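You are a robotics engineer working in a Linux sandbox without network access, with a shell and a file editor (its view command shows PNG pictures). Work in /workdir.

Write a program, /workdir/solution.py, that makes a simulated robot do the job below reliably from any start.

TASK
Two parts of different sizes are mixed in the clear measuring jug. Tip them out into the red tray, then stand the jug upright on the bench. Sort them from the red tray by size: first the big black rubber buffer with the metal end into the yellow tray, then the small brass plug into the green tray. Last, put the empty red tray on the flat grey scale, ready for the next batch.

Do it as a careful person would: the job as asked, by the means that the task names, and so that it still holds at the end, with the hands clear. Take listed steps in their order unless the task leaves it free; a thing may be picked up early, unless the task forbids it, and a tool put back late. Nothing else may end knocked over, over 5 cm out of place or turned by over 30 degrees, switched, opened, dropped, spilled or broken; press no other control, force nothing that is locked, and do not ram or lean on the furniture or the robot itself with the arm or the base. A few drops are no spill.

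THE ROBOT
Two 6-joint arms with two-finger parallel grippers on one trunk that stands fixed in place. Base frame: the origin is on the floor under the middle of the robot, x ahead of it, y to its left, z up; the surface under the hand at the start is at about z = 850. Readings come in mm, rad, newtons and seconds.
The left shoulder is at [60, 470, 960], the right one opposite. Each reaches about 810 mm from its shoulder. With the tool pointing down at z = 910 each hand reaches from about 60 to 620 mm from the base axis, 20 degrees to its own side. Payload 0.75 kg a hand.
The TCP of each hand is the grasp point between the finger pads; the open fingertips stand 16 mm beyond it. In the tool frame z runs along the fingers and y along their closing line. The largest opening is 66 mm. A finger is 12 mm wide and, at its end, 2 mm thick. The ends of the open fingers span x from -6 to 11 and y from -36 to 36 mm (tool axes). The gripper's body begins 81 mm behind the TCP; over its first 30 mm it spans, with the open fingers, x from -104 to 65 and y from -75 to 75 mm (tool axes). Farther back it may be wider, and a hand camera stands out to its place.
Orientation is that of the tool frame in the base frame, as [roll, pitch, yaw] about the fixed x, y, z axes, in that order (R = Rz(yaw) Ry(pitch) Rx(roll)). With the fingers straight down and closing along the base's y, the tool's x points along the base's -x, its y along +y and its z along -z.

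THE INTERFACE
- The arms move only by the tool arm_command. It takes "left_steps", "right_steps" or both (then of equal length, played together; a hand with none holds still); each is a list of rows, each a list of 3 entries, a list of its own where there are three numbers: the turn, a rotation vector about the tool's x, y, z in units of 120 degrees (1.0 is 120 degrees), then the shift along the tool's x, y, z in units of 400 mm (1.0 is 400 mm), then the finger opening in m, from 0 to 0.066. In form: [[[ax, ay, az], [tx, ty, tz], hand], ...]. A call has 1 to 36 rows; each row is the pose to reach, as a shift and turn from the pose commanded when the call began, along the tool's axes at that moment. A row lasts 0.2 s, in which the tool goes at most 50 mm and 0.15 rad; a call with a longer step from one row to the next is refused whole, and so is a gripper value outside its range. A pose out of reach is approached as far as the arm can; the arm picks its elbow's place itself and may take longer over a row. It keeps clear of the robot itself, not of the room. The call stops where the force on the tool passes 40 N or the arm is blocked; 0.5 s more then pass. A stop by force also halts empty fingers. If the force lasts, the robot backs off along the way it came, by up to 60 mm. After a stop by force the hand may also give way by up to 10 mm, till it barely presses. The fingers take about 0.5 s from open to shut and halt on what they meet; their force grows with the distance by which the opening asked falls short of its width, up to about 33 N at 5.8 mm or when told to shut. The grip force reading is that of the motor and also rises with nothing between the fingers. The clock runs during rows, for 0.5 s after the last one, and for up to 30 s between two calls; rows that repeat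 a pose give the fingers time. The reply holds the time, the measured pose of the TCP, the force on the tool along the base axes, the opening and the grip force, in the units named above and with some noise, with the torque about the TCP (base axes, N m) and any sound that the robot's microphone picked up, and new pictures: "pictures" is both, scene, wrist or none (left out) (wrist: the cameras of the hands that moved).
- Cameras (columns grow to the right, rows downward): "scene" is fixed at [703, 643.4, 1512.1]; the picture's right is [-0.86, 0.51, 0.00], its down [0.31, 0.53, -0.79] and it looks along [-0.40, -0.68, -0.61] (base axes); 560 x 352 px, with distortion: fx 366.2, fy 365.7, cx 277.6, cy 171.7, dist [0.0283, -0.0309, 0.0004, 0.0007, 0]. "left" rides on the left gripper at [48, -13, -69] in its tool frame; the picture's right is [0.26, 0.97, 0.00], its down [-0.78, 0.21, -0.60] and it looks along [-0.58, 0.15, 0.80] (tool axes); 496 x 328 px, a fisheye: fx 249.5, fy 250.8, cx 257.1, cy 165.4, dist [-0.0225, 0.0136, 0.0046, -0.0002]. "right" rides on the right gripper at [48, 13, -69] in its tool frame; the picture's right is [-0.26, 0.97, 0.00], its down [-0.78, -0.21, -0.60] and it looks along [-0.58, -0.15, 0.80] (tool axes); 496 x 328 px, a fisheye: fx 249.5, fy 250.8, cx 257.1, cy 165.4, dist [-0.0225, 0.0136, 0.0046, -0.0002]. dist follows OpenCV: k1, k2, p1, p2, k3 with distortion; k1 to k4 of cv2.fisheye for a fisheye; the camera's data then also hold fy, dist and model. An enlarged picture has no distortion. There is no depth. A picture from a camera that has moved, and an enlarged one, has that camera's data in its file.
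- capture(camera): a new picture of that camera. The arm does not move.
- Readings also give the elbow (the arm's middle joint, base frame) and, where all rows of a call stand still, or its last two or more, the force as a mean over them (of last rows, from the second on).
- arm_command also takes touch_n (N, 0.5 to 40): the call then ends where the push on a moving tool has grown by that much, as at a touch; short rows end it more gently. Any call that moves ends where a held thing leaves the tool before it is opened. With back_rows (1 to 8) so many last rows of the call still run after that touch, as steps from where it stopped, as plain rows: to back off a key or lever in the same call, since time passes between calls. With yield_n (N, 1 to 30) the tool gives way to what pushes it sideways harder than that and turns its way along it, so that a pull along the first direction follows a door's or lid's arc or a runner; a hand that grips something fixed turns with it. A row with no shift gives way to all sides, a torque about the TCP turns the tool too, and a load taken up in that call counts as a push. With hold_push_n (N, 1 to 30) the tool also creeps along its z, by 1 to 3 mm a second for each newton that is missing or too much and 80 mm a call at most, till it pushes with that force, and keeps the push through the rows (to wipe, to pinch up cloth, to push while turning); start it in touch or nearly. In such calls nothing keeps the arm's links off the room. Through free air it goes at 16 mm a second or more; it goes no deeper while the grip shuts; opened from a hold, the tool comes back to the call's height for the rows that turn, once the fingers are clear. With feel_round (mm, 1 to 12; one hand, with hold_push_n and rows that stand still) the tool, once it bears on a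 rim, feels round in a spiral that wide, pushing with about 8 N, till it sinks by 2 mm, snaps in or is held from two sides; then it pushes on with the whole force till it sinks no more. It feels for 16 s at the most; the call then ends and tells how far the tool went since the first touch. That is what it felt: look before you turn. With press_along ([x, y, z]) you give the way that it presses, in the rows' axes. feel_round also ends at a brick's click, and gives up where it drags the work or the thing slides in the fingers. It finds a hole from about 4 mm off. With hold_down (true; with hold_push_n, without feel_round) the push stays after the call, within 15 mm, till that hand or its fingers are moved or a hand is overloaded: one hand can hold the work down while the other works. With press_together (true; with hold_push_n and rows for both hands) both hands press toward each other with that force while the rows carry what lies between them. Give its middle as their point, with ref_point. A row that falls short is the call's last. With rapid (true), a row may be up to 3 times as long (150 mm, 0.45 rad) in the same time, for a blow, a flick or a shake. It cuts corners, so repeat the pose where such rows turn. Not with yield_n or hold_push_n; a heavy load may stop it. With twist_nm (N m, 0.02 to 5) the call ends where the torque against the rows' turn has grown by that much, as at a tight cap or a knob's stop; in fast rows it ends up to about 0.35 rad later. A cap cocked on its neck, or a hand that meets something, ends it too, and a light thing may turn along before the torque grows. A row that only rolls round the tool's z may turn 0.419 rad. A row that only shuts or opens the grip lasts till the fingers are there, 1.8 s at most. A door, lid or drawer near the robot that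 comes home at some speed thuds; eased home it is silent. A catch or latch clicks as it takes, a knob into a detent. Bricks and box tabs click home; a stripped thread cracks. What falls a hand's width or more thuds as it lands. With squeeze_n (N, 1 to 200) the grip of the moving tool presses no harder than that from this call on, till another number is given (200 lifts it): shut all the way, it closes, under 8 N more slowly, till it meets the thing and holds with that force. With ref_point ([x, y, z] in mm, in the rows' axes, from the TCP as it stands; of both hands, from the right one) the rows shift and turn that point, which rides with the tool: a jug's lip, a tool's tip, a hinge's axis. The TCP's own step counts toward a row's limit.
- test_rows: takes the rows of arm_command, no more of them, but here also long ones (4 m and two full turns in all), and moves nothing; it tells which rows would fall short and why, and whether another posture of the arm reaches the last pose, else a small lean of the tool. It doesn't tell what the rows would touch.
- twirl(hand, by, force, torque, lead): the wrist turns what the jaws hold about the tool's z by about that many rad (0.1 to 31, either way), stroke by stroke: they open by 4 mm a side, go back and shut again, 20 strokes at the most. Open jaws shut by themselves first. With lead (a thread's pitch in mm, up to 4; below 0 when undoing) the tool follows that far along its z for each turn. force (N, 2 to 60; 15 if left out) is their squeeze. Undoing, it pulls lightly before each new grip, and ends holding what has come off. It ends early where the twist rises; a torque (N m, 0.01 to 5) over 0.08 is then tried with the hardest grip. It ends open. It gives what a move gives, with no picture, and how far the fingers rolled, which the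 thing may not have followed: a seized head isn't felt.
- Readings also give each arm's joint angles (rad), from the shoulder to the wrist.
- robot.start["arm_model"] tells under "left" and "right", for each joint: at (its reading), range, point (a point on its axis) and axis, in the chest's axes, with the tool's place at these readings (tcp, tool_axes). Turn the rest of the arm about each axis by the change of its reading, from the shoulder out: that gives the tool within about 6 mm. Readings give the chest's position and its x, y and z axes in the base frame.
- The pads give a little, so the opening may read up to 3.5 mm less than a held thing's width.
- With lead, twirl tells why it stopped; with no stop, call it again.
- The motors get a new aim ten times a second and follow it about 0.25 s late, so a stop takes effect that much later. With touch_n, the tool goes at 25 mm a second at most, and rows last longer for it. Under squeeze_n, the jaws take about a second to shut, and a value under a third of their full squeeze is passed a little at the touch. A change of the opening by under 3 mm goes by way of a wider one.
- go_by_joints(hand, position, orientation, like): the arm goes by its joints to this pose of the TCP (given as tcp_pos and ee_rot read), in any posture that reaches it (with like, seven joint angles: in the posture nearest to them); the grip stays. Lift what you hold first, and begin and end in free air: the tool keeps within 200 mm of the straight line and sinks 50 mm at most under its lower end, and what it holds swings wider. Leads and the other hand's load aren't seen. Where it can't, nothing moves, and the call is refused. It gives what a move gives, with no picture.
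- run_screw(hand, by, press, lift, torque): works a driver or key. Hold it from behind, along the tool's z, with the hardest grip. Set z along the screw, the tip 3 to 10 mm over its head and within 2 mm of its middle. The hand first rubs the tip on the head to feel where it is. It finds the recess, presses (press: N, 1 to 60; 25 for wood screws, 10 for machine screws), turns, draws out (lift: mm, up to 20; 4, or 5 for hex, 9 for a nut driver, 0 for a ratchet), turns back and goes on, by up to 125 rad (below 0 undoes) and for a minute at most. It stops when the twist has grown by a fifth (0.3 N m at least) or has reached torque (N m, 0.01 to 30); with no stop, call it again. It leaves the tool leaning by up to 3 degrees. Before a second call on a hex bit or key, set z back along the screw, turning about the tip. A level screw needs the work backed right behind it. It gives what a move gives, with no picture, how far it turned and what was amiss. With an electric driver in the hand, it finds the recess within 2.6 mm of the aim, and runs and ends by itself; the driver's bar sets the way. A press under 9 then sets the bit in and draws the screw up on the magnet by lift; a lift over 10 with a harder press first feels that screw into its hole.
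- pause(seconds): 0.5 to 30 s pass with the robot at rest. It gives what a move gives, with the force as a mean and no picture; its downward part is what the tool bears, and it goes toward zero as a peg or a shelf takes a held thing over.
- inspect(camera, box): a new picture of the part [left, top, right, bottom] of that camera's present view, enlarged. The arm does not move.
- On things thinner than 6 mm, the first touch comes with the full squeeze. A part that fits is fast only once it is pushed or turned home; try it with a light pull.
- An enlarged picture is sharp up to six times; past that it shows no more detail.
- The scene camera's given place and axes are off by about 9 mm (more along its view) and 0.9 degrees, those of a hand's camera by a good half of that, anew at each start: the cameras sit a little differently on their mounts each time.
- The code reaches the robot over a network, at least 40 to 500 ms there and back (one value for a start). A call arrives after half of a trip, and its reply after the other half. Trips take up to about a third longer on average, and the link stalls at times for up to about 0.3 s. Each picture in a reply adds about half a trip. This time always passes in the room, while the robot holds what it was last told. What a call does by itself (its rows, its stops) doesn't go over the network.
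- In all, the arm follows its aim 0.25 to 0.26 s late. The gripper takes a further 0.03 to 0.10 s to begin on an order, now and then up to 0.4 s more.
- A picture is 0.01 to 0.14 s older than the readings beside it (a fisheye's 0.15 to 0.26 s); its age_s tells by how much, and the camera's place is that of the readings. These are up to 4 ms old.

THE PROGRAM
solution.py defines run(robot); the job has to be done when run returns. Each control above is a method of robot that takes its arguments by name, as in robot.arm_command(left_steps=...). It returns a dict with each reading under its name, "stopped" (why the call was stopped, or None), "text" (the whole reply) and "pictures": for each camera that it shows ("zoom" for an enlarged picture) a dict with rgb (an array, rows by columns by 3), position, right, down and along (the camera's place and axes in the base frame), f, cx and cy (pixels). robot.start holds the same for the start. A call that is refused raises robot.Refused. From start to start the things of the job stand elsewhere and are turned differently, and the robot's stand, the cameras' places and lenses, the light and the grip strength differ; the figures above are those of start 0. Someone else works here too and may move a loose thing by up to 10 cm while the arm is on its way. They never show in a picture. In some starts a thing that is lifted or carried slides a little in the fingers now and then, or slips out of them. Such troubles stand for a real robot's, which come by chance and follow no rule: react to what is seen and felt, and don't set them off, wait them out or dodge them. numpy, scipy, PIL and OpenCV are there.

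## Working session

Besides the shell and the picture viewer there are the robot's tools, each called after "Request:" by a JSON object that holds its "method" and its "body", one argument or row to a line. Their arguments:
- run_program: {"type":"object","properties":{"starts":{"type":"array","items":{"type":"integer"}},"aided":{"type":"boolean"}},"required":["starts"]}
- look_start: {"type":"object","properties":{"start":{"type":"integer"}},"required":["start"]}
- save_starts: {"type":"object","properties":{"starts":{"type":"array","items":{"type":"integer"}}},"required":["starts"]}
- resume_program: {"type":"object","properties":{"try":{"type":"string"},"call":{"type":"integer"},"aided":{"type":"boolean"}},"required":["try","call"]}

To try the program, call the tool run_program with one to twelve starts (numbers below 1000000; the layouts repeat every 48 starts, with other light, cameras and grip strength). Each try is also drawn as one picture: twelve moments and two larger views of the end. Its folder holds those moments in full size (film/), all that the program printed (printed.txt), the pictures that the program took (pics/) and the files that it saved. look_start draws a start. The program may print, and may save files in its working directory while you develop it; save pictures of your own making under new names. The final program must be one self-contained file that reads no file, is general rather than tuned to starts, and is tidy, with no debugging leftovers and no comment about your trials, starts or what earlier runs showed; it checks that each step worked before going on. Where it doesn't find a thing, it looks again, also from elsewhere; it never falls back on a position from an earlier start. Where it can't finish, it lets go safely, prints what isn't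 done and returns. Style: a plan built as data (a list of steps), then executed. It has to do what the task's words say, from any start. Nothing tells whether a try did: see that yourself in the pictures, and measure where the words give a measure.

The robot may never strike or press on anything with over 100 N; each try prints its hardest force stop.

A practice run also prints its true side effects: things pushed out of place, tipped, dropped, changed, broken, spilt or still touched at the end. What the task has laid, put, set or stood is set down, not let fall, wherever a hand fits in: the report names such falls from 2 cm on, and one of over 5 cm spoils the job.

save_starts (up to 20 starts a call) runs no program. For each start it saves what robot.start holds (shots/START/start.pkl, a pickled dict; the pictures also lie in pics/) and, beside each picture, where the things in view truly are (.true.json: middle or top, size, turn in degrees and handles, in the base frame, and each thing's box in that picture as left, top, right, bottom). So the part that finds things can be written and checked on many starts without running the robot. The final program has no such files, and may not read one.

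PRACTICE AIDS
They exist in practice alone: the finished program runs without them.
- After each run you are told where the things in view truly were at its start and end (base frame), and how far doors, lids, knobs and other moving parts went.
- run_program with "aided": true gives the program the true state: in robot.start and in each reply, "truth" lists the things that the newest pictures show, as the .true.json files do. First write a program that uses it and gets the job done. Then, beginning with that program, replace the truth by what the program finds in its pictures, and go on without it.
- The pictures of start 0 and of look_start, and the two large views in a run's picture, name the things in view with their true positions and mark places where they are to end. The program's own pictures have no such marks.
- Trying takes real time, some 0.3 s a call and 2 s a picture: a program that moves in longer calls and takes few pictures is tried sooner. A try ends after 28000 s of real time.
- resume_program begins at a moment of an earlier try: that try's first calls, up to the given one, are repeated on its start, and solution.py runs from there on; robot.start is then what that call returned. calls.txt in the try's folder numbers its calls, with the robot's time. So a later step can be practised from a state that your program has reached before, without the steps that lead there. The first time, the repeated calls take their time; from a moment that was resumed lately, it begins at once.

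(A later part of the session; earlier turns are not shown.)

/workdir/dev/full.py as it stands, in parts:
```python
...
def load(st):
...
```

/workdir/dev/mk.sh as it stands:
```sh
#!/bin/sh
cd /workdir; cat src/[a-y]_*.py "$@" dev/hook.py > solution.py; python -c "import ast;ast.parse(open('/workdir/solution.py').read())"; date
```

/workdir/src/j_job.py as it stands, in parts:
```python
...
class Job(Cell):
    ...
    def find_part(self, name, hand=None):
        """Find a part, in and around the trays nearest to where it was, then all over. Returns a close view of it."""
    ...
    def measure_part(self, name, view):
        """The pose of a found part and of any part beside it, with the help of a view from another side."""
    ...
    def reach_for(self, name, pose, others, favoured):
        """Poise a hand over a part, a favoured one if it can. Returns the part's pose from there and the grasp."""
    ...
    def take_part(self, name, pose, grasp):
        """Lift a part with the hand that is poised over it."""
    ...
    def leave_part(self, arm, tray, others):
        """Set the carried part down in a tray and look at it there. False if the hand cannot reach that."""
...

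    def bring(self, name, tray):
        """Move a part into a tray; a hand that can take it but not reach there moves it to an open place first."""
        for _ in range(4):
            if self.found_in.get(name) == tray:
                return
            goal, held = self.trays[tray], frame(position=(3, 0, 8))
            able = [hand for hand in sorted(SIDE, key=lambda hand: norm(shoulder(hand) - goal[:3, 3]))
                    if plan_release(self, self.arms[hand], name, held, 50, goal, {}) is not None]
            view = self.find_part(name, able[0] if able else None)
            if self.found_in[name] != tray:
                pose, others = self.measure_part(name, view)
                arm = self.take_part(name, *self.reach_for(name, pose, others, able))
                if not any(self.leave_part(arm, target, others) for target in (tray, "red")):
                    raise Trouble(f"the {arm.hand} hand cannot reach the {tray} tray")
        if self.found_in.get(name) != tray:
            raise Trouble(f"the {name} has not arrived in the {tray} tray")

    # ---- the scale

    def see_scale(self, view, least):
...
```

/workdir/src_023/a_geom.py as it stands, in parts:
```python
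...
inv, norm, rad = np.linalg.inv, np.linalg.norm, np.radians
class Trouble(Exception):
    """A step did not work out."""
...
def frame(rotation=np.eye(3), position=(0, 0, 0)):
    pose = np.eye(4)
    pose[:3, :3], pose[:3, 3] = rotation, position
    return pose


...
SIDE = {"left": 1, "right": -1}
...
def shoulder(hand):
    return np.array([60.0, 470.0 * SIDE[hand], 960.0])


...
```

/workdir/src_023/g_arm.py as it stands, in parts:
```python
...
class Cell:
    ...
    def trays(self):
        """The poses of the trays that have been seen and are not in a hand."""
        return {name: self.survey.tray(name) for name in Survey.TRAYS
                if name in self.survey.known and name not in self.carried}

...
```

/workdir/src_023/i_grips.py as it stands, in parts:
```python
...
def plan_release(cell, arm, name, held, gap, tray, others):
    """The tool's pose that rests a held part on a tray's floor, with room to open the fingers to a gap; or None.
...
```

```bash
cd /workdir && grep -v "touch err" runs/034_start4185/notes.txt | cut -c1-200 | sed -n 12,100p
```

```text
[15] look left gr  red [366.  -71.   -4.1]
[15] refit_jug 0.49 [319.4 186.    1.6]
[21] close_in left err [0.6 1.8 0.5] gap 6.10
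[24] look scene gry  red [365.9 -72.   -4.2]
[26] look scene gry  red [365.9 -72.2  -4.3]
[28] look scene gry  red [365.8 -72.4  -4.3]
[30] look scene gry  red [365.9 -72.9  -4.3]
[32] look scene gry MOVED {'yellow': 34} red [365.9 -73.3  -4.2]
[34] look scene gry  red [365.9 -73.5  -4.1]
[36] look scene gry  red [365.8 -73.3  -4.1]
[38] look scene gry  red [365.8 -73.2  -3.8]
[46] put_down left <[339.4 241.6 936.2] tilt120 yaw3>
[48] look left ry  red [365.7 -73.   -4. ]
[48] refit_jug 0.62 [334.2 339.8   1.6]
[52] look right gr  red [367.5 -71.   -3.7]
[53] fit_part buffer 1 <[354.5 -42.8 874. ] tilt90 yaw-25> 0.86
[55] look right gr  red [367.7 -70.8  -3.7]
[56] fit_part plug 1 <[393.6 168.6 863.5] tilt91 yaw68> 0.83
[56] == bring buffer red
[56] == bring plug red
[58] look right y  red [365.7 -69.6  -4.1]
[59] fit_part plug 1 <[395.  172.  864.8] tilt100 yaw58> 0.86
[61] look right gry  red [365.7 -68.9  -4.2]
[62] fit_part plug 2 <[393.8 172.9 864.3] tilt95 yaw-100> 0.80
[62] plan_grasp plug (7.09 left <[396.3 171.6 869.7] tilt156 yaw157> 38.00 24.00)
[65] look left   red [365.7 -68.9  -4.2]
[66] fit_part plug 1 <[390.1 173.4 865.3] tilt94 yaw29> 0.87
[66] plan_grasp plug (6.19 left <[401.5 167.1 872.1] tilt160 yaw161> 40.00 31.00)
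[72] TROUBLE in close_in the left fingers came down on something
[72] FAILED the left fingers came down on something
[72] == g False
[76] let_go
[76] == bring plug red
[79] look right ry  red [365.6 -68.9  -4.1]
[80] fit_part plug 1 <[393.4 170.5 864.7] tilt101 yaw-42> 0.81
[82] look right gry  red [366.  -68.4  -4.1]
[83] fit_part plug 2 <[392.8 171.5 865.1] tilt97 yaw-111> 0.78
[83] plan_grasp plug (7.14 left <[388.3 164.1 873.2] tilt147 yaw70> 44.00 30.00)
[86] look left y  red [365.1 -68.   -4. ]
[87] fit_part plug 1 <[389.7 172.6 864.9] tilt99 yaw-108> 0.87
[87] plan_grasp plug None
[87] plan_grasp plug (6.27 left <[398.  163.3 876.2] tilt152 yaw161> 40.00 31.00)
[89] look left y  red [365.5 -68.6  -4. ]
[90] fit_part plug 1 <[390.2 171.3 864.6] tilt97 yaw-109> 0.86
[90] plan_grasp plug (5.02 left <[398.  161.6 875.7] tilt151 yaw158> 37.40 31.00)
[97] close_in left err [-2.1  0.1 -0.9] gap 26.20
[100] look left r  red [365.9 -68.4  -4. ]
[106] put_down left <[356.5 -74.8 886. ] tilt158 yaw58>
[107] look left r MOVED {'red': 17} red [370.7 -51.4  -2.4]
[108] fit_part plug 1 <[366.1 -67.6 868.7] tilt101 yaw-43> 0.81
[108] == bring buffer yellow
[110] look left ry  red [371.3 -51.9  -2.6]
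[111] fit_part buffer 1 <[359.8 -16.5 874. ] tilt90 yaw68> 0.86
[113] look left gr  red [370.8 -52.   -2.6]
[114] fit_part buffer 2 <[359.  -16.2 874. ] tilt90 yaw68> 0.84
[114] fit_part plug 2 <[364.7 -69.1 868.9] tilt99 yaw-38> 0.78
[114] plan_grasp buffer (6.96 left <[369.8 -16.5 899.3] tilt164 yaw66> 44.00 30.00)
[116] look left r  red [370.8 -52.   -2.6]
[117] fit_part buffer 1 <[360.2 -15.9 874. ] tilt90 yaw68> 0.78
[117] plan_grasp buffer (5.83 left <[371.1 -16.2 899.3] tilt164 yaw66> 44.00 30.00)
[124] close_in left err [ 0.9 -0.9  1.9] gap 29.30
[127] look left gy  red [371.  -52.2  -2.6]
[133] put_down left <[513.8 144.  900.2] tilt168 yaw83>
[134] look left gy  red [370.9 -52.1  -2.6]
[135] fit_part buffer 1 <[505.5 141.5 874.1] tilt92 yaw-4> 0.86
[135] == bring plug green
[138] look right gr  red [370.5 -51.6  -2.9]
[139] fit_part plug 1 <[366.8 -68.2 869.3] tilt93 yaw-58> 0.85
[141] look right gry  red [371.  -51.7  -2.8]
[142] fit_part plug 2 <[367.6 -68.6 869.2] tilt94 yaw151> 0.78
[142] plan_grasp plug (8.63 right <[365.3 -66.5 876.7] tilt176 yaw-33> 44.00 30.00)
[144] look right r  red [371.1 -51.5  -2.8]
[145] fit_part plug 1 <[366.5 -68.6 867.7] tilt95 yaw154> 0.88
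[145] plan_grasp plug (7.26 right <[364.6 -66.  879.1] tilt175 yaw-34> 44.00 30.00)
[152] close_in right err [ 1.2 -0.   0.4] gap 29.20
[155] look right   red [371.1 -51.5  -2.8]
[156] look scene   red [371.1 -51.5  -2.8]
[162] put_down right <[551.6 -12.7 884.1] tilt143 yaw-49>
[163] look right g  red [371.4 -51.3  -2.8]
[164] fit_part plug 1 <[591.9  -9.2 868.7] tilt101 yaw-63> 0.73
[164] == put_on_scale red
[166] look right gr  red [372.3 -50.9  -2.7]
[166] spot_scale (0.76 [ 385.5 -261.5    0. ])
[167] refit_scale 0.92 [ 383.5 -260.5    0. ]
[169] look right gry  red [372.2 -50.7  -2.8]
[169] plan_tray_move (right <[ -3.  -58.5  35.5] tilt180 yaw-0> 3)
[171] look right r  red [372.2 -50.5  -2.8]
[177] close_in right err [-0.7 -0.1  3.6] gap 2.20
[180] look right   red [372.2 -50.5  -2.8]
```

View /workdir/runs/034_start4185/film.png

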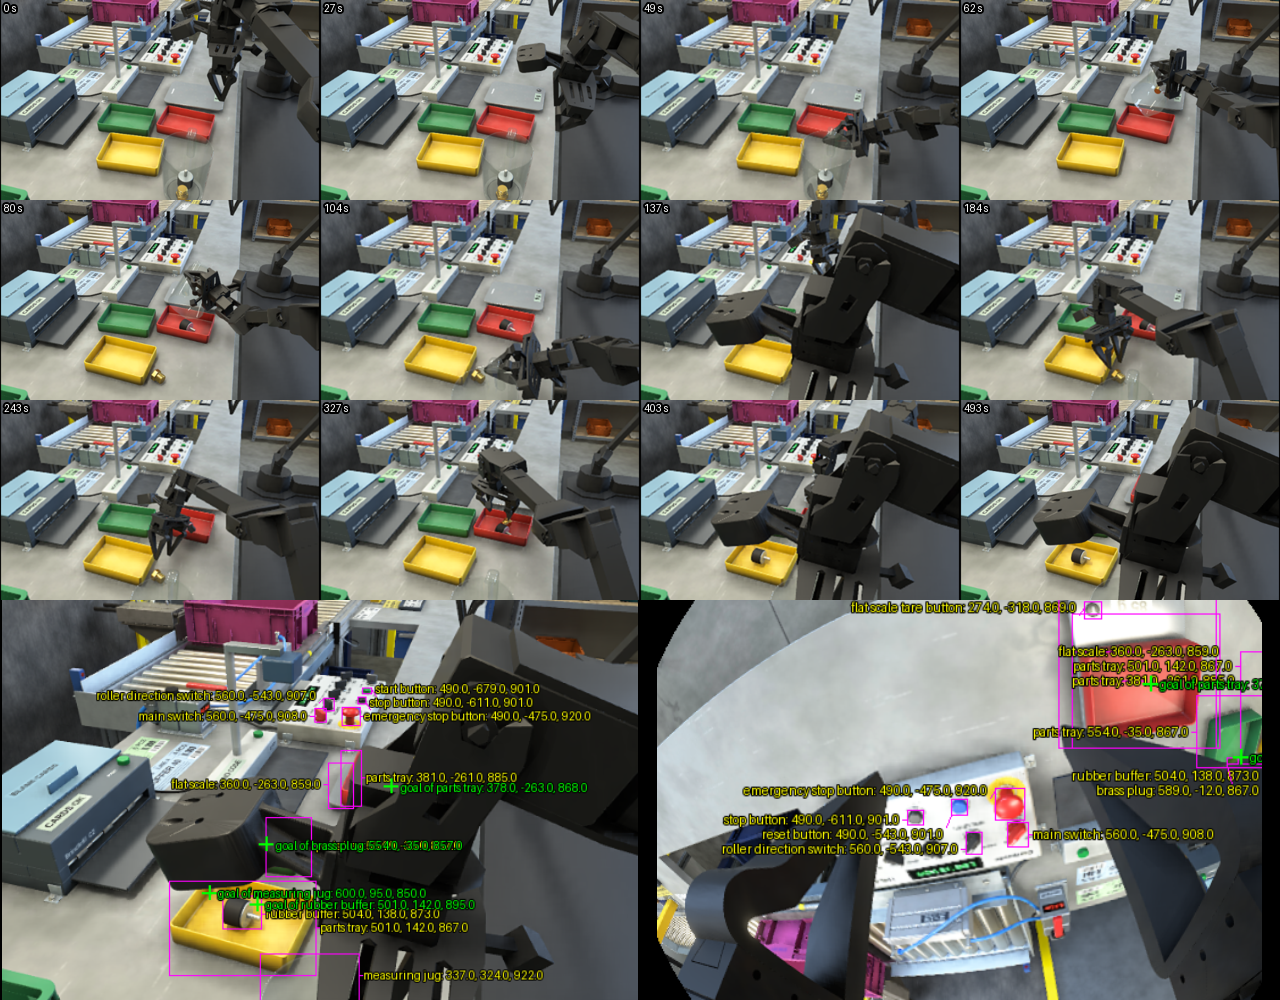

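View /workdir/runs/034_start4158/film.png

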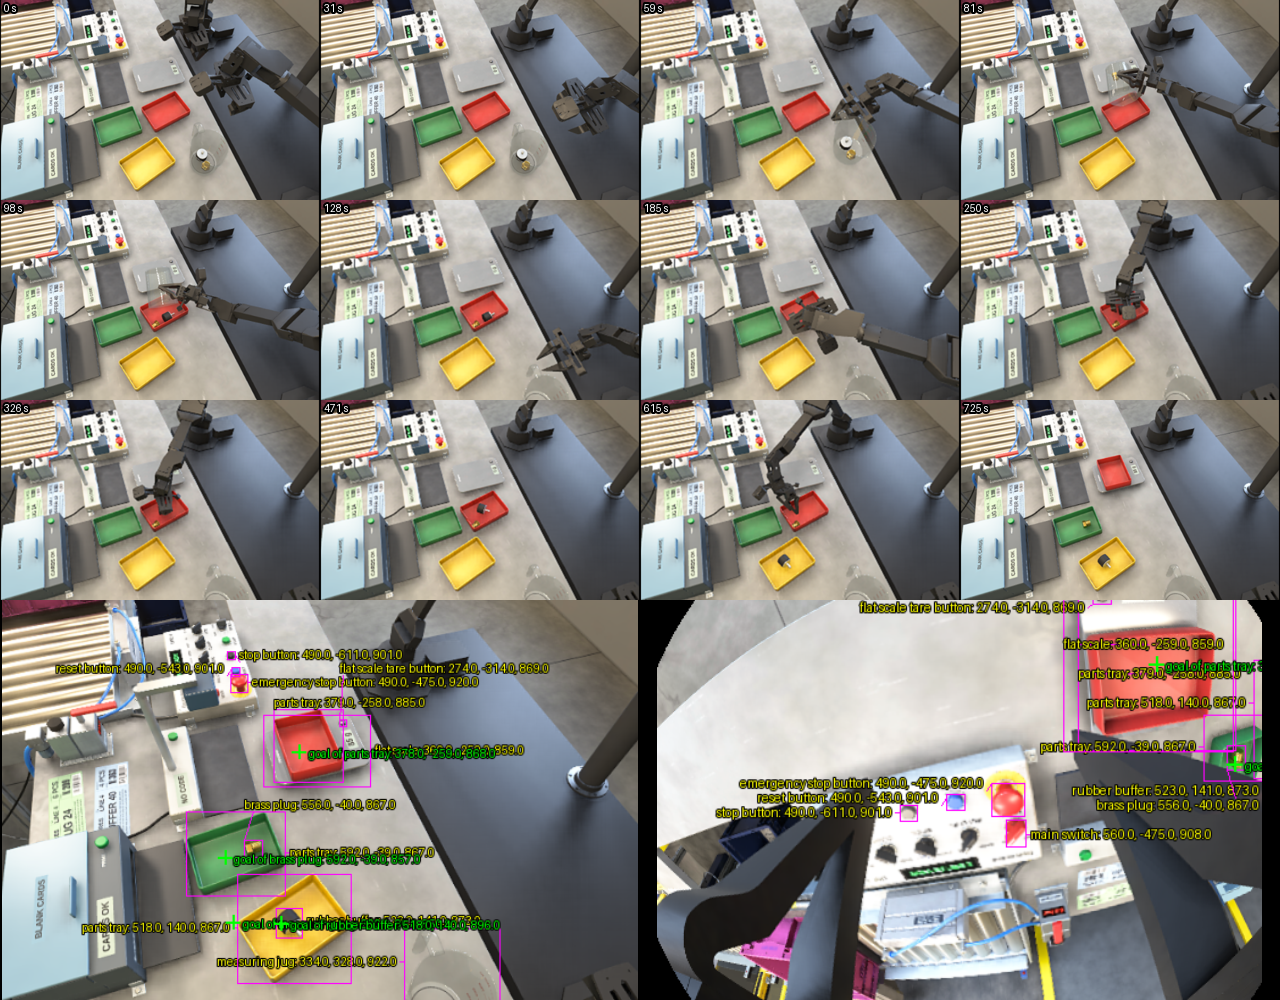

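```bash
cd /workdir && cat src/i_grips.py; for d in runs/01[4-9]_* runs/02[0-5]_* runs/034_*; do [ -f $d/notes.txt ] && awk -v d=$d '/== bring (buffer|plug) red/{f=1;next} /== bring buffer yellow/{f=0} f&&/plan_grasp/{n++} END{if(n)print d,"fetch",n}' $d/notes.txt; done; for d in runs/01[4-9]_* runs/02[0-5]_* runs/034_*; do [ -f $d/notes.txt ] && echo $d $(grep -c "put_down" $d/notes.txt); done | awk '$2>4' | tr '\n' ';'; ls -d runs/01[4-9]_* runs/02[0-5]_* runs/034_* | wc -l
```

```text
# ---------------------------------------------------------------- choosing how to take and leave things

WALL_DEPTH, WALL_GAP = 15.0, 16.0
Grasp = namedtuple("Grasp", "merit hand pose gap width")
# Where a part can be pinched, as (place on its axis, height over its axis, width): across it, and by its ends.
ACROSS = {"buffer": [(z, 0, 40) for z in (-22, -16, -10, -3)] + [(12, 0, 8), (19, 0, 8)],
          "plug": [(-12, 0, 31), (-8, 0, 31), (3, 0, 24), (7, 0, 24), (12, 0, 24)]}
ENDS = {"buffer": [(-10, 14, 30), (0, 0, 50)], "plug": [(0, 4, 30)]}
# How deep the tips go past such a place, how far aside, and how much wider than the part they open on each side.
PINCHES = list(itertools.product((4, 8, 12), (0, -3, 3), (1.2, 2, 3.2, 4.5, 7)))
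# Points on a shut finger from the middle of its tip, the same whichever way round the hand is.
FINGER_SKIN = np.array([(x * (5 + 0.3 * back), outer * (1.2 + 0.39 * back), -back)
                        for back in (0, 3, 6, 9, 12, 16, 20, 25, 31, 38, 48, 60)
                        for x, outer in ((-1, 0), (0, 0), (1, 0), (-1, 1), (1, 1))])


def from_part(name, pose, points):
    x, y, z = np.moveaxis(carry(inv(pose), points), -1, 0)
    return np.min([beyond(np.hypot(x, y) - rod.radius, abs(z - (rod.low + rod.high) / 2) - (rod.high - rod.low) / 2)
                   for rod in PARTS[name]], axis=0)


def from_trays(trays, place, points):
    """How far points are from the trays; the one that holds the place counts as a pit, the others as blocks."""
    distance = np.full(points.shape[:-1], np.inf)
    for pose in trays.values():
        if (depth := depth_in(pose, place)) > -90:
            x, y, z = np.moveaxis(carry(inv(pose), points), -1, 0)
            out = abs(x) - TRAY_HALF[0], abs(y) - TRAY_HALF[1]
            sides = [-np.maximum(*out) - TRAY_WALL] if depth > 0 else out
            distance = np.minimum(distance, beyond(*sides, z - TRAY_HEIGHT))
    return distance


def from_all(trays, parts, place, points):
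    return np.min([from_trays(trays, place, points)] + [from_part(*part, points) for part in parts.items()], axis=0)


def finger_skin(gaps):
    """For each gap, points on both fingers, from the middle between their tips."""
    one = FINGER_SKIN + np.multiply.outer(gaps, (0, 0.5, 0))[..., None, :]
    return np.concatenate([one, one * (1, -1, 1)], axis=-2)


def tool_poses(axes, tips):
    """The two tool poses whose fingers lie along these axes with the middle between their tips at a point."""
    return [frame(axes @ turn_z(flip), tips) @ frame(position=-PAD - FINGER_TIP * UP) for flip in (0, np.pi)]


def pinch_axes(name, pose, steepness):
    """Tool axes, at least so steep, with which a part might be pinched, each with the places that suit it."""
    lines = [(way, ACROSS[name]) for way in ring(1, 0, 48)[:24] @ pose[:3, :3].T] + [(pose[:3, 2], ENDS[name])]
    for closing, sites in lines:
        down = unit(closing * closing[2] - UP)
        for lean in rad(np.arange(-40, 41, 8)):
            along = turn(lean * closing) @ down
            if along[2] < -steepness:
                yield np.c_[np.cross(closing, along), closing, along], sites


def plan_grasp(cell, name, pose, others, favoured=(), near=None):
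    """The surest grasp of a part among other parts, or None. Grasps like those tried there in vain count for less.

    If an arm is near, only grasps much as it stands are weighed.
    """
    trays, place, grasps = cell.trays, pose[:3, 3], []
    tried = [tool for part, tool in cell.tried if part == name and norm(tool[:3, 3] - place) < 50]
    for axes, sites in pinch_axes(name, pose, 0.68 if near else 0.75):
        if near and min(norm(turn_vector(near.aim[:3, :3].T @ axes @ turn_z(flip))) for flip in (0, np.pi)) > 0.25:
            continue
        z, over, width, depth, aside, margin = np.array([(*site, *way) for site in sites for way in PINCHES]).T
        tips = place + np.outer(z, pose[:3, 2]) + np.outer(depth - over, axes[:, 2]) + np.outer(aside, axes[:, 0])
        skin = finger_skin(width + 2 * margin)
        points = tips[:, None] + skin @ axes.T
        room = from_all(trays, others, place, points)
        room = np.minimum(room - 0.06 * skin[..., 2], points[..., 2] - floor_at(trays, place) + 1)
        room = np.minimum(room, from_part(name, pose, points) + 0.3).min(1)
        lever = norm(np.cross(tips - np.outer(depth, axes[:, 2]) - carry(pose, (0, 0, -4)), axes[:, 1]), axis=1)
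        merits = (room.clip(max=3.5) + 0.25 * room.clip(3.5, 7) + 0.15 * depth.clip(max=10) - 0.05 * lever
                  - 0.15 * abs(aside) - 0.7 * (width < 10) - 0.7 * (width > 45)
                  - 2 * (1 + axes[2, 2]) - 2 * axes[2, 1] ** 2)
        merits -= 1.2 * sum((abs(np.diag(tool[:3, :3].T @ axes)) > 0.95).all() for tool in tried)
        k = merits.argmax()
        for arm, tool in itertools.product([near] if near else cell.arms.values(), tool_poses(axes, tips[k])):
            if room[k] < -2.5 or near and near.aim[:3, 0] @ tool[:3, 0] < 0:
                continue
            comfort = min(arm.comfort(tool), arm.comfort(backed(tool, HOVER)), arm.comfort(shifted(tool, 45 * UP)))
            if comfort > 0.1:
                merit = merits[k] + 1.5 * min(comfort, 0.7) + 1.2 * (arm.hand in favoured) - 0.03 * arm.effort(tool)
                grasps.append(Grasp(merit, arm.hand, tool, width[k] + 2 * margin[k], width[k]))
    return max(grasps, key=lambda grasp: grasp.merit, default=None)


def plan_release(cell, arm, name, held, gap, tray, others):
    """The tool's pose that rests a held part on a tray's floor, with room to open the fingers to a gap; or None.

    At the edge of the arm's reach, where the hand has to lean far, the part may be a little over the floor.
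    """
    best, heading = (-np.inf, None), heading_to(arm.hand, tray[:3, 3])
    for over, leans, xs, ys in ((1, (0, 12, 22, 30, 37, 44), (0, -25, 25, -48, 48), (0, -22, 22)),
                                (10, (37, 43, 48, 53), (0, -20, 20, -40, 40, -55, 55), (0, -16, 16, -32, 32))):
        for lean, roll, x, y in itertools.product(rad(leans), rad(np.arange(0, 360, 30)), xs, ys):
            part = resting(name, leaning(heading, lean, roll) @ held[:3, :3], carry(tray, (x, y, 0)), TRAY_FLOOR + over)
            tool = part @ inv(held)
            if ease(arm.hand, tool) < 0.03:
                continue
            skin = carry(tool, finger_skin(gap) + PAD + FINGER_TIP * UP)
            rise = max(TRAY_FLOOR + 2 - skin[:, 2].min(), 0) * UP
            tool, points = shifted(tool, rise), np.vstack([skin, carry(part, PART_POINTS[name])]) + rise
            room = from_all(cell.trays, others, part[:3, 3], points).min()
            merit = (0.04 * min(room, 20) - 0.03 * (part[2, 3] + rise[2] - BENCH) - 0.004 * np.hypot(x, y)
                     - 0.03 * arm.effort(tool))
            if room > 3 and merit + 1 > best[0]:
                comfort = min(arm.comfort(pose) for pose in (tool, shifted(tool, 50 * UP), backed(tool, HOVER)))
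                if comfort > 0.1:
                    best = max(best, (merit + min(comfort, 0.8) / 0.8, tool), key=lambda item: item[0])
        if best[1] is not None:
            break
    return best[1]


def on_scale(scale, quarters):
    """A tray's pose on the middle of the scale's pan, turned by so many right angles."""
    return scale @ frame(turn_z(quarters * np.pi / 2))


def plan_tray_move(cell, name):
    """How to pinch a tray's wall and stand it on the scale: the hand, the grip in the tray's frame and its turn."""
    tray, best = cell.trays[name], (-np.inf, None)
    neighbours = {other: pose for other, pose in cell.trays.items() if other != name}
    for wall, along, lean in itertools.product(range(4), (0, -20, 20), rad([0, -12, 12, -24, 24, -34, 34])):
        side = turn_z(wall * np.pi / 2)
        tips = side @ (TRAY_HALF[wall % 2] - TRAY_WALL / 2, along, TRAY_HEIGHT - WALL_DEPTH)
        axes = side @ leaning(np.pi / 2, lean)
        room = from_trays(neighbours, tray[:3, 3], carry(tray, tips + finger_skin(WALL_GAP) @ axes.T)).min()
        for arm, grip, quarters in itertools.product(cell.arms.values(), tool_poses(axes, tips), range(4)):
            ends = [tray @ grip, on_scale(cell.scale, quarters) @ grip]
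            if min(ease(arm.hand, pose) for pose in ends) < 0.03:
                continue
            comfort = min(arm.comfort(pose) for pose in ends + [backed(end, HOVER) for end in ends])
            twist = abs(arm.joints(ends[0]) - arm.joints(ends[1])).max()
            merit = (min(comfort, 0.8) + 0.1 * min(room, 6) + 0.6 * (quarters % 2) + 0.3 * (wall % 2)
                     - 0.25 * twist - 0.008 * abs(along) - 0.3 * abs(lean) - 0.02 * arm.effort(ends[0]))
            if comfort > 0.1 and room > -1:
                best = max(best, (merit, (arm.hand, grip, quarters)), key=lambda item: item[0])
    return best[1]


runs/034_start4185 fetch 6
runs/016_start38 5;runs/019_start2222 5;runs/021_start2327 7;runs/022_start2426 5;runs/034_start4111 5;runs/034_start4158 7;runs/034_start4185 5;101
```

```bash
cd /workdir && python - <<'E'
import pickle,numpy as np
from PIL import Image
LOG,JL,K=pickle.load(open('runs/034_start4185/log.pkl','rb'))
ks=[k for k in K if k['camera']=='scene' and 22<k['call']<40]
W=Image.new('RGB',(1600,800))
for i,k in enumerate(ks[:8]):
    im=Image.fromarray(k['picture']['rgb']).crop((160,110,400,350)).resize((400,400),Image.LANCZOS); W.paste(im,((i%4)*400,(i//4)*400))
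    print(k['call'],[(t['name'][:12],t['centre'],t.get('tilt')) for t in k['truth'] if t['name'] in('brass plug','rubber buffer','measuring jug')], [l for l in LOG[k['call']-1][2]['text'].split('\n') if 'sound' in l or 'hear' in l])
W.save('dev/m.png')
E
```

```text
24 [('measuring ju', [352.0, -117.0, 1021.0], 69), ('rubber buffe', [324.0, -139.0, 975.0], 73), ('brass plug', [353.0, -149.0, 957.0], 73)] []
26 [('measuring ju', [348.0, -160.0, 967.0], 91), ('rubber buffe', [318.0, -197.0, 935.0], 96), ('brass plug', [345.0, -214.0, 920.0], 96)] []
28 [('measuring ju', [349.0, -153.0, 970.0], 97), ('rubber buffe', [319.0, -192.0, 941.0], 103), ('brass plug', [346.0, -211.0, 928.0], 102)] []
30 [('measuring ju', [351.0, -143.0, 972.0], 103), ('rubber buffe', [321.0, -185.0, 947.0], 110), ('brass plug', [347.0, -205.0, 937.0], 109)] []
32 [('measuring ju', [352.0, -132.0, 973.0], 109), ('rubber buffe', [349.0, -41.0, 874.0], 90), ('brass plug', [386.0, 166.0, 864.0], 101)] []
34 [('measuring ju', [353.0, -123.0, 978.0], 114), ('rubber buffe', [348.0, -42.0, 874.0], 90), ('brass plug', [390.0, 171.0, 863.0], 95)] []
36 [('measuring ju', [358.0, -112.0, 981.0], 121), ('rubber buffe', [348.0, -42.0, 874.0], 90), ('brass plug', [390.0, 171.0, 863.0], 95)] []
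38 [('measuring ju', [358.0, -99.0, 984.0], 127), ('rubber buffe', [348.0, -42.0, 874.0], 90), ('brass plug', [390.0, 171.0, 863.0], 95)] []
```

View /workdir/dev/m.png

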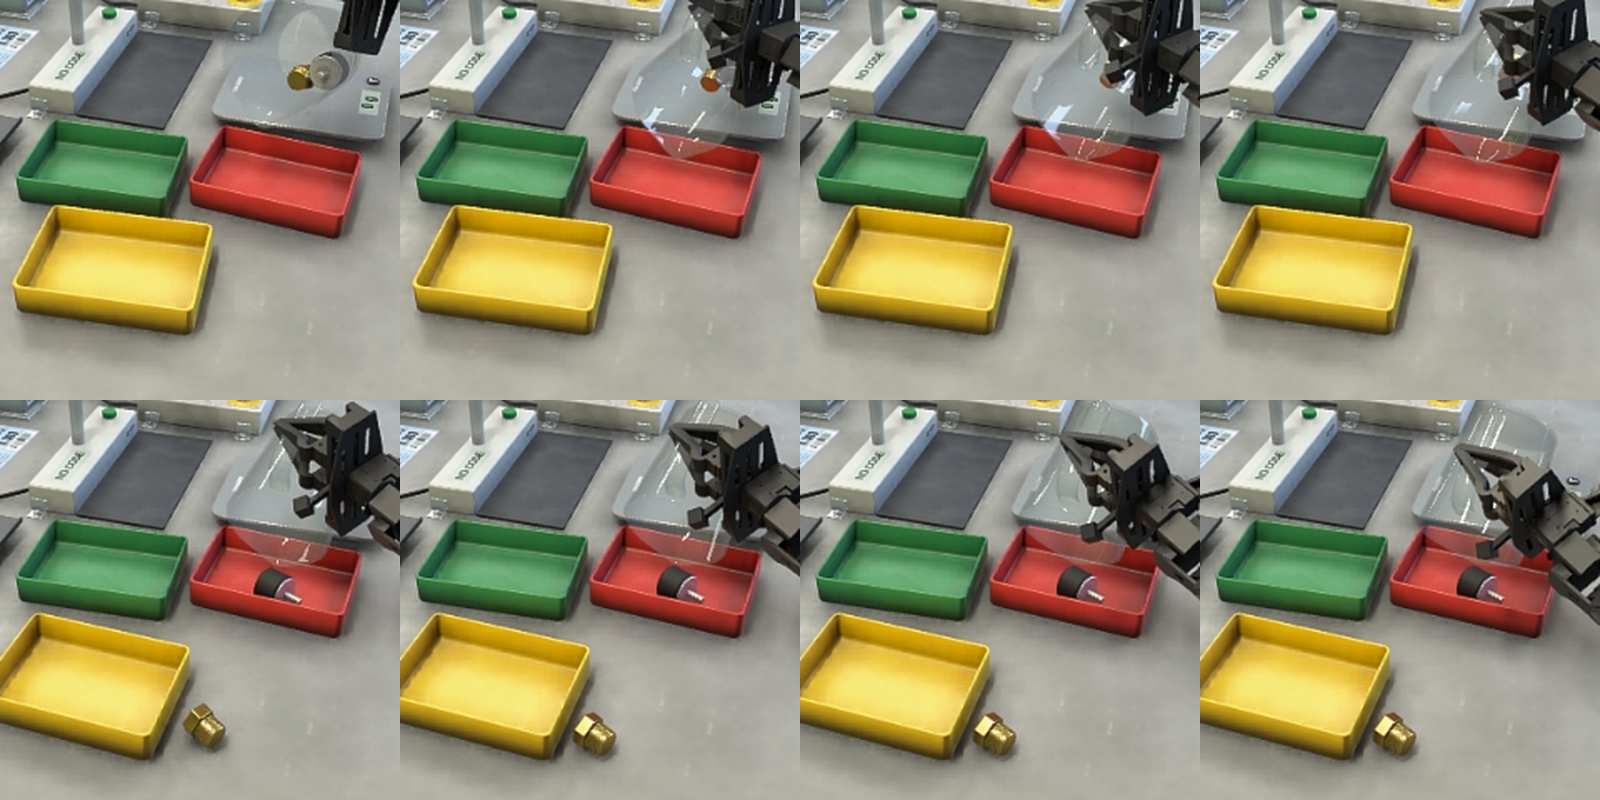

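```bash
cd /workdir && python - <<'E'
s=open('src/j_job.py').read()
old=s[s.index('    def bring(self, name, tray):'):s.index('        if self.found_in.get(name) != tray:\n            raise Trouble(f"the {name} has not')]
new='''    def bring(self, name, tray):
        """Move a part into a tray; a hand that can take it but not reach there moves it to an open place first."""
        fell_short = set()
        for _ in range(4):
            if self.found_in.get(name) == tray:
                return
            goal, held = self.trays[tray], frame(position=(3, 0, 8))
            able = [hand for hand in sorted(SIDE, key=lambda hand: norm(shoulder(hand) - goal[:3, 3]))
                    if plan_release(self, self.arms[hand], name, held, 50, goal, {}) is not None]
            able = [hand for hand in able if hand not in fell_short] or able[:1]
            view = self.find_part(name, able[0] if able else None)
            if self.found_in[name] != tray:
                pose, others = self.measure_part(name, view)
                arm = self.take_part(name, *self.reach_for(name, pose, others, able))
                if not self.leave_part(arm, tray, others):
                    fell_short.add(arm.hand)
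                    if not self.leave_part(arm, "red", others):
                        raise Trouble(f"the {arm.hand} hand cannot reach the {tray} tray")
'''
open('src/j_job.py','w').write(s.replace(old,new))
E
diff src_023/j_job.py src/j_job.py; sh dev/mk.sh
```

```text
271a272
>         fell_short = set()
277a279
>             able = [hand for hand in able if hand not in fell_short] or able[:1]
282,283c284,287
<                 if not any(self.leave_part(arm, target, others) for target in (tray, "red")):
<                     raise Trouble(f"the {arm.hand} hand cannot reach the {tray} tray")
---
>                 if not self.leave_part(arm, tray, others):
>                     fell_short.add(arm.hand)
>                     if not self.leave_part(arm, "red", others):
>                         raise Trouble(f"the {arm.hand} hand cannot reach the {tray} tray")
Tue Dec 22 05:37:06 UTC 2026
```

Request:
{"method": "run_program", "body": {
  "starts": [4158,4206,4254,4185,4233,4281],
  "aided": true
}}

```text
start 4158: the program ran to its end; ended at 517 s after 168 calls; force stops 0; side effects: none; picture: runs/035_start4158/film.png
truly, at the start (base frame, mm): measuring jug middle [320.0, 176.0, 922.0], turned -90.0 degrees; parts tray middle [387.0, -50.0, 867.0], turned -166.0 degrees; packing top top [600.0, 95.0, 850.0], turned -90.0 degrees; rubber buffer middle [320.0, 171.0, 879.0], turned -90.0 degrees; parts tray middle [518.0, 140.0, 867.0], turned 19.0 degrees; brass plug middle [320.0, 211.0, 869.0], turned -90.0 degrees; parts tray middle [592.0, -39.0, 867.0], turned -175.0 degrees; flat scale pan top [378.0, -259.0, 868.0], turned -90.0 degrees; flat scale middle [360.0, -259.0, 859.0], turned -90.0 degrees; flat scale tare button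 middle [274.0, -314.0, 869.0], slid to -0.0 (shut 0.0, open 2.0)
truly, at the end (base frame, mm): measuring jug middle [335.0, 326.0, 922.0], turned -93.0 degrees; parts tray middle [379.0, -259.0, 885.0], turned 90.0 degrees; packing top top [600.0, 95.0, 850.0], turned -90.0 degrees; rubber buffer middle [534.0, 130.0, 874.0], turned 12.0 degrees; parts tray middle [518.0, 140.0, 867.0], turned 19.0 degrees; brass plug middle [594.0, -32.0, 867.0], turned -91.0 degrees; parts tray middle [592.0, -39.0, 867.0], turned -175.0 degrees; flat scale pan top [378.0, -259.0, 868.0], turned -90.0 degrees; emergency stop button middle [490.0, -475.0, 920.0], slid to 0.0 (shut 0.0, open 8.0); flat scale tare button middle [274.0, -314.0, 869.0], slid to -0.0 (shut 0.0, open 2.0); reset button middle [490.0, -543.0, 901.0], slid to -0.0 (shut 0.0, open 4.0); stop button middle [490.0, -611.0, 901.0], slid to -0.0 (shut 0.0, open 4.0); main switch middle [560.0, -475.0, 908.0], turned to 90.0 degrees (shut 0.0, open 90.0); flat scale middle [360.0, -259.0, 859.0], turned -90.0 degrees; roller direction switch middle [560.0, -543.0, 907.0], turned to 90.0 degrees (shut 0.0, open 90.0); start button middle [490.0, -679.0, 901.0], slid to -0.0 (shut 0.0, open 4.0)
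truly, parts that move: flat scale tare button slides from 0 (shut) to 2 (open) mm: -0 at the start, -0 to -0 on the way, -0 at the end; emergency stop button slides from 0 (shut) to 8 (open) mm: 0 at the start, 0 to 0 on the way, 0 at the end; reset button slides from 0 (shut) to 4 (open) mm: -0 at the start, -0 to -0 on the way, -0 at the end; stop button slides from 0 (shut) to 4 (open) mm: -0 at the start, -0 to -0 on the way, -0 at the end; roller direction switch turns from 0 (shut) to 90 (open) degrees: 90 at the start, 90 to 90 on the way, 90 at the end; start button slides from 0 (shut) to 4 (open) mm: -0 at the start, -0 to -0 on the way, -0 at the end; mode switch turns from 0 (shut) to 90 (open) degrees: 0 at the start, 0 to 0 on the way, 0 at the end; main switch turns from 0 (shut) to 90 (open) degrees: 90 at the start, 90 to 90 on the way, 90 at the end
Done.

start 4206: the program ran to its end; ended at 367 s after 138 calls; force stops 0; side effects: none; picture: runs/035_start4206/film.png
truly, at the start (base frame, mm): measuring jug middle [320.0, 176.0, 922.0], turned -90.0 degrees; parts tray middle [387.0, -50.0, 867.0], turned -166.0 degrees; packing top top [600.0, 95.0, 850.0], turned -90.0 degrees; rubber buffer middle [320.0, 171.0, 879.0], turned -90.0 degrees; parts tray middle [518.0, 140.0, 867.0], turned 19.0 degrees; brass plug middle [320.0, 211.0, 869.0], turned -90.0 degrees; parts tray middle [592.0, -39.0, 867.0], turned -175.0 degrees; flat scale pan top [378.0, -259.0, 868.0], turned -90.0 degrees; flat scale middle [360.0, -259.0, 859.0], turned -90.0 degrees; flat scale tare button middle [274.0, -314.0, 869.0], slid to -0.0 (shut 0.0, open 2.0); sponge middle [290.0, 541.0, 866.0]
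truly, at the end (base frame, mm): measuring jug middle [335.0, 325.0, 922.0], turned -92.0 degrees; parts tray middle [379.0, -256.0, 885.0], turned 90.0 degrees; packing top top [600.0, 95.0, 850.0], turned -90.0 degrees; rubber buffer middle [496.0, 108.0, 874.0], turned -126.0 degrees; parts tray middle [517.0, 138.0, 867.0], turned 19.0 degrees; brass plug middle [586.0, -2.0, 867.0], turned 71.0 degrees; parts tray middle [591.0, -40.0, 867.0], turned -175.0 degrees; flat scale pan top [378.0, -259.0, 868.0], turned -90.0 degrees; sponge middle [290.0, 541.0, 866.0]; emergency stop button middle [490.0, -475.0, 920.0], slid to 0.0 (shut 0.0, open 8.0); flat scale tare button middle [274.0, -314.0, 869.0], slid to -0.0 (shut 0.0, open 2.0); reset button middle [490.0, -543.0, 901.0], slid to -0.0 (shut 0.0, open 4.0); stop button middle [490.0, -611.0, 901.0], slid to -0.0 (shut 0.0, open 4.0); main switch middle [560.0, -475.0, 908.0], turned to 90.0 degrees (shut 0.0, open 90.0); flat scale middle [360.0, -259.0, 859.0], turned -90.0 degrees; roller direction switch middle [560.0, -543.0, 907.0], turned to 90.0 degrees (shut 0.0, open 90.0)
truly, parts that move: flat scale tare button slides from 0 (shut) to 2 (open) mm: -0 at the start, -0 to -0 on the way, -0 at the end; emergency stop button slides from 0 (shut) to 8 (open) mm: 0 at the start, 0 to 0 on the way, 0 at the end; reset button slides from 0 (shut) to 4 (open) mm: -0 at the start, -0 to -0 on the way, -0 at the end; stop button slides from 0 (shut) to 4 (open) mm: -0 at the start, -0 to -0 on the way, -0 at the end; main switch turns from 0 (shut) to 90 (open) degrees: 90 at the start, 90 to 90 on the way, 90 at the end; start button slides from 0 (shut) to 4 (open) mm: -0 at the start, -0 to -0 on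 the way, -0 at the end; clamp switch turns from 0 (shut) to 90 (open) degrees: 0 at the start, 0 to 0 on the way, 0 at the end; roller direction switch turns from 0 (shut) to 90 (open) degrees: 90 at the start, 90 to 90 on the way, 90 at the end
Done.

start 4254: the program ran to its end; ended at 490 s after 171 calls; force stops 0; side effects: none; picture: runs/035_start4254/film.png
truly, at the start (base frame, mm): measuring jug middle [320.0, 176.0, 922.0], turned -90.0 degrees; parts tray middle [387.0, -50.0, 867.0], turned -166.0 degrees; packing top top [600.0, 95.0, 850.0], turned -90.0 degrees; rubber buffer middle [320.0, 171.0, 879.0], turned -90.0 degrees; parts tray middle [518.0, 140.0, 867.0], turned 19.0 degrees; brass plug middle [320.0, 211.0, 869.0], turned -90.0 degrees; parts tray middle [592.0, -39.0, 867.0], turned -175.0 degrees; flat scale pan top [378.0, -259.0, 868.0], turned -90.0 degrees; flat scale middle [360.0, -259.0, 859.0], turned -90.0 degrees; flat scale tare button middle [274.0, -314.0, 869.0], slid to -0.0 (shut 0.0, open 2.0)
truly, at the end (base frame, mm): measuring jug middle [343.0, 325.0, 922.0], turned -91.0 degrees; parts tray middle [376.0, -257.0, 885.0], turned 90.0 degrees; packing top top [600.0, 95.0, 850.0], turned -90.0 degrees; rubber buffer middle [525.0, 138.0, 873.0], turned -155.0 degrees; parts tray middle [518.0, 140.0, 867.0], turned 19.0 degrees; brass plug middle [567.0, -39.0, 869.0], turned -89.0 degrees; parts tray middle [592.0, -39.0, 867.0], turned -175.0 degrees; flat scale pan top [378.0, -259.0, 868.0], turned -90.0 degrees; emergency stop button middle [490.0, -475.0, 920.0], slid to 0.0 (shut 0.0, open 8.0); flat scale tare button middle [274.0, -314.0, 869.0], slid to -0.0 (shut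 0.0, open 2.0); reset button middle [490.0, -543.0, 901.0], slid to -0.0 (shut 0.0, open 4.0); stop button middle [490.0, -611.0, 901.0], slid to -0.0 (shut 0.0, open 4.0); spray bottle middle [510.0, 630.0, 985.0], turned -70.0 degrees; main switch middle [560.0, -475.0, 908.0], turned to 90.0 degrees (shut 0.0, open 90.0); flat scale middle [360.0, -259.0, 859.0], turned -90.0 degrees; roller direction switch middle [560.0, -543.0, 907.0], turned to 90.0 degrees (shut 0.0, open 90.0)
truly, parts that move: flat scale tare button slides from 0 (shut) to 2 (open) mm: -0 at the start, -0 to -0 on the way, -0 at the end; emergency stop button slides from 0 (shut) to 8 (open) mm: 0 at the start, 0 to 0 on the way, 0 at the end; reset button slides from 0 (shut) to 4 (open) mm: -0 at the start, -0 to -0 on the way, -0 at the end; stop button slides from 0 (shut) to 4 (open) mm: -0 at the start, -0 to -0 on the way, -0 at the end; main switch turns from 0 (shut) to 90 (open) degrees: 90 at the start, 90 to 90 on the way, 90 at the end; roller direction switch turns from 0 (shut) to 90 (open) degrees: 90 at the start, 90 to 90 on the way, 90 at the end; start button slides from 0 (shut) to 4 (open) mm: -0 at the start, -0 to -0 on the way, -0 at the end; read button slides from 0 (shut) to 4 (open) mm: -0 at the start, -0 to -0 on the way, -0 at the end
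Done.

start 4185: the program ran to its end; ended at 358 s after 137 calls; force stops 0; side effects: none; picture: runs/035_start4185/film.png
truly, at the start (base frame, mm): measuring jug middle [320.0, 172.0, 922.0], turned -90.0 degrees; parts tray middle [361.0, -69.0, 867.0], turned 175.0 degrees; packing top top [600.0, 95.0, 850.0], turned -90.0 degrees; rubber buffer middle [320.0, 167.0, 879.0], turned -90.0 degrees; parts tray middle [485.0, 112.0, 867.0], turned -175.0 degrees; brass plug middle [320.0, 207.0, 869.0], turned -90.0 degrees; parts tray middle [554.0, -35.0, 867.0], turned -177.0 degrees; flat scale pan top [378.0, -263.0, 868.0], turned -90.0 degrees; flat scale middle [360.0, -263.0, 859.0], turned -90.0 degrees; flat scale tare button middle [274.0, -318.0, 869.0], slid to -0.0 (shut 0.0, open 2.0)
truly, at the end (base frame, mm): measuring jug middle [338.0, 324.0, 922.0], turned -93.0 degrees; parts tray middle [382.0, -262.0, 885.0], turned 90.0 degrees; packing top top [600.0, 95.0, 850.0], turned -90.0 degrees; rubber buffer middle [467.0, 96.0, 874.0], turned -114.0 degrees; parts tray middle [488.0, 110.0, 867.0], turned -174.0 degrees; brass plug middle [538.0, -31.0, 867.0], turned 128.0 degrees; parts tray middle [554.0, -35.0, 867.0], turned -177.0 degrees; flat scale pan top [378.0, -263.0, 868.0], turned -90.0 degrees; sponge middle [290.0, 537.0, 866.0]; emergency stop button middle [490.0, -475.0, 920.0], slid to 0.0 (shut 0.0, open 8.0); flat scale tare button middle [274.0, -318.0, 869.0], slid to -0.0 (shut 0.0, open 2.0); reset button middle [490.0, -543.0, 901.0], slid to -0.0 (shut 0.0, open 4.0); stop button middle [490.0, -611.0, 901.0], slid to -0.0 (shut 0.0, open 4.0); flat scale middle [360.0, -263.0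, 859.0], turned -90.0 degrees; main switch middle [560.0, -475.0, 908.0], turned to 90.0 degrees (shut 0.0, open 90.0); microfibre cloth middle [516.0, 494.0, 862.0]
truly, parts that move: flat scale tare button slides from 0 (shut) to 2 (open) mm: -0 at the start, -0 to -0 on the way, -0 at the end; emergency stop button slides from 0 (shut) to 8 (open) mm: 0 at the start, 0 to 0 on the way, 0 at the end; stop button slides from 0 (shut) to 4 (open) mm: -0 at the start, -0 to -0 on the way, -0 at the end; main switch turns from 0 (shut) to 90 (open) degrees: 90 at the start, 90 to 90 on the way, 90 at the end; roller direction switch turns from 0 (shut) to 90 (open) degrees: 90 at the start, 90 to 90 on the way, 90 at the end; start button slides from 0 (shut) to 4 (open) mm: -0 at the start, -0 to -0 on the way, -0 at the end; mode switch turns from 0 (shut) to 90 (open) degrees: 0 at the start, 0 to 0 on the way, 0 at the end; reset button slides from 0 (shut) to 4 (open) mm: -0 at the start, -0 to -0 on the way, -0 at the end
Done.

start 4233: the program ran to its end; ended at 396 s after 158 calls; force stops 0; side effects: none; picture: runs/035_start4233/film.png
truly, at the start (base frame, mm): measuring jug middle [320.0, 172.0, 922.0], turned -90.0 degrees; parts tray middle [361.0, -69.0, 867.0], turned 175.0 degrees; packing top top [600.0, 95.0, 850.0], turned -90.0 degrees; rubber buffer middle [320.0, 167.0, 879.0], turned -90.0 degrees; parts tray middle [485.0, 112.0, 867.0], turned -175.0 degrees; brass plug middle [320.0, 207.0, 869.0], turned -90.0 degrees; parts tray middle [554.0, -35.0, 867.0], turned -177.0 degrees; flat scale pan top [378.0, -263.0, 868.0], turned -90.0 degrees; flat scale middle [360.0, -263.0, 859.0], turned -90.0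 degrees; flat scale tare button middle [274.0, -318.0, 869.0], slid to -0.0 (shut 0.0, open 2.0)
truly, at the end (base frame, mm): measuring jug middle [336.0, 325.0, 922.0], turned -90.0 degrees; parts tray middle [378.0, -262.0, 885.0], turned 90.0 degrees; packing top top [600.0, 95.0, 850.0], turned -90.0 degrees; rubber buffer middle [463.0, 94.0, 874.0], turned -123.0 degrees; parts tray middle [486.0, 111.0, 867.0], turned -175.0 degrees; brass plug middle [560.0, -36.0, 867.0], turned 93.0 degrees; parts tray middle [554.0, -35.0, 867.0], turned -177.0 degrees; flat scale pan top [378.0, -263.0, 868.0], turned -90.0 degrees; emergency stop button middle [490.0, -475.0, 920.0], slid to 0.0 (shut 0.0, open 8.0); flat scale tare button middle [274.0, -318.0, 869.0], slid to -0.0 (shut 0.0, open 2.0); reset button middle [490.0, -543.0, 901.0], slid to -0.0 (shut 0.0, open 4.0); stop button middle [490.0, -611.0, 901.0], slid to -0.0 (shut 0.0, open 4.0); flat scale middle [360.0, -263.0, 859.0], turned -90.0 degrees; main switch middle [560.0, -475.0, 908.0], turned to 90.0 degrees (shut 0.0, open 90.0); microfibre cloth middle [516.0, 494.0, 862.0]; roller direction switch middle [560.0, -543.0, 907.0], turned to 90.0 degrees (shut 0.0, open 90.0)
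truly, parts that move: flat scale tare button slides from 0 (shut) to 2 (open) mm: -0 at the start, -0 to -0 on the way, -0 at the end; emergency stop button slides from 0 (shut) to 8 (open) mm: 0 at the start, 0 to 0 on the way, 0 at the end; reset button slides from 0 (shut) to 4 (open) mm: -0 at the start, -0 to -0 on the way, -0 at the end; stop button slides from 0 (shut) to 4 (open) mm: -0 at the start, -0 to -0 on the way, -0 at the end; main switch turns from 0 (shut) to 90 (open) degrees: 90 at the start, 90 to 90 on the way, 90 at the end; start button slides from 0 (shut) to 4 (open) mm: -0 at the start, -0 to -0 on the way, -0 at the end; mode switch turns from 0 (shut) to 90 (open) degrees: 0 at the start, 0 to 0 on the way, 0 at the end; roller direction switch turns from 0 (shut) to 90 (open) degrees: 90 at the start, 90 to 90 on the way, 90 at the end
Could not put the red tray on the scale: it slipped from the right hand.
Done.

start 4281: the program ran to its end; ended at 367 s after 138 calls; force stops 0; side effects: none; picture: runs/035_start4281/film.png
truly, at the start (base frame, mm): measuring jug middle [320.0, 172.0, 922.0], turned -90.0 degrees; parts tray middle [361.0, -69.0, 867.0], turned 176.0 degrees; packing top top [600.0, 95.0, 850.0], turned -90.0 degrees; rubber buffer middle [320.0, 167.0, 879.0], turned -90.0 degrees; parts tray middle [485.0, 112.0, 867.0], turned -175.0 degrees; brass plug middle [320.0, 207.0, 869.0], turned -90.0 degrees; parts tray middle [554.0, -35.0, 867.0], turned -177.0 degrees; flat scale pan top [378.0, -263.0, 868.0], turned -90.0 degrees; flat scale middle [360.0, -263.0, 859.0], turned -90.0 degrees; flat scale tare button middle [274.0, -318.0, 869.0], slid to -0.0 (shut 0.0, open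 2.0); sponge middle [290.0, 537.0, 866.0]
truly, at the end (base frame, mm): measuring jug middle [334.0, 327.0, 922.0], turned -89.0 degrees; parts tray middle [378.0, -262.0, 885.0], turned 89.0 degrees; packing top top [600.0, 95.0, 850.0], turned -90.0 degrees; rubber buffer middle [491.0, 91.0, 879.0], turned 135.0 degrees; parts tray middle [485.0, 112.0, 867.0], turned -175.0 degrees; brass plug middle [551.0, -35.0, 869.0], turned 58.0 degrees; parts tray middle [554.0, -35.0, 867.0], turned -177.0 degrees; flat scale pan top [378.0, -263.0, 868.0], turned -90.0 degrees; emergency stop button middle [490.0, -475.0, 920.0], slid to 0.0 (shut 0.0, open 8.0); flat scale tare button middle [274.0, -318.0, 869.0], slid to -0.0 (shut 0.0, open 2.0); reset button middle [490.0, -543.0, 901.0], slid to -0.0 (shut 0.0, open 4.0); spray bottle middle [510.0, 630.0, 985.0], turned -70.0 degrees; stop button middle [490.0, -611.0, 901.0], slid to -0.0 (shut 0.0, open 4.0); flat scale middle [360.0, -263.0, 859.0], turned -90.0 degrees; main switch middle [560.0, -475.0, 908.0], turned to 90.0 degrees (shut 0.0, open 90.0); roller direction switch middle [560.0, -543.0, 907.0], turned to 90.0 degrees (shut 0.0, open 90.0)
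truly, parts that move: flat scale tare button slides from 0 (shut) to 2 (open) mm: -0 at the start, -0 to -0 on the way, -0 at the end; emergency stop button slides from 0 (shut) to 8 (open) mm: 0 at the start, 0 to 0 on the way, 0 at the end; reset button slides from 0 (shut) to 4 (open) mm: -0 at the start, -0 to -0 on the way, -0 at the end; stop button slides from 0 (shut) to 4 (open) mm: -0 at the start, -0 to -0 on the way, -0 at the end; main switch turns from 0 (shut) to 90 (open) degrees: 90 at the start, 90 to 90 on the way, 90 at the end; roller direction switch turns from 0 (shut) to 90 (open) degrees: 90 at the start, 90 to 90 on the way, 90 at the end; start button slides from 0 (shut) to 4 (open) mm: -0 at the start, -0 to -0 on the way, -0 at the end; read button slides from 0 (shut) to 4 (open) mm: -0 at the start, -0 to -0 on the way, -0 at the end
Done.
```

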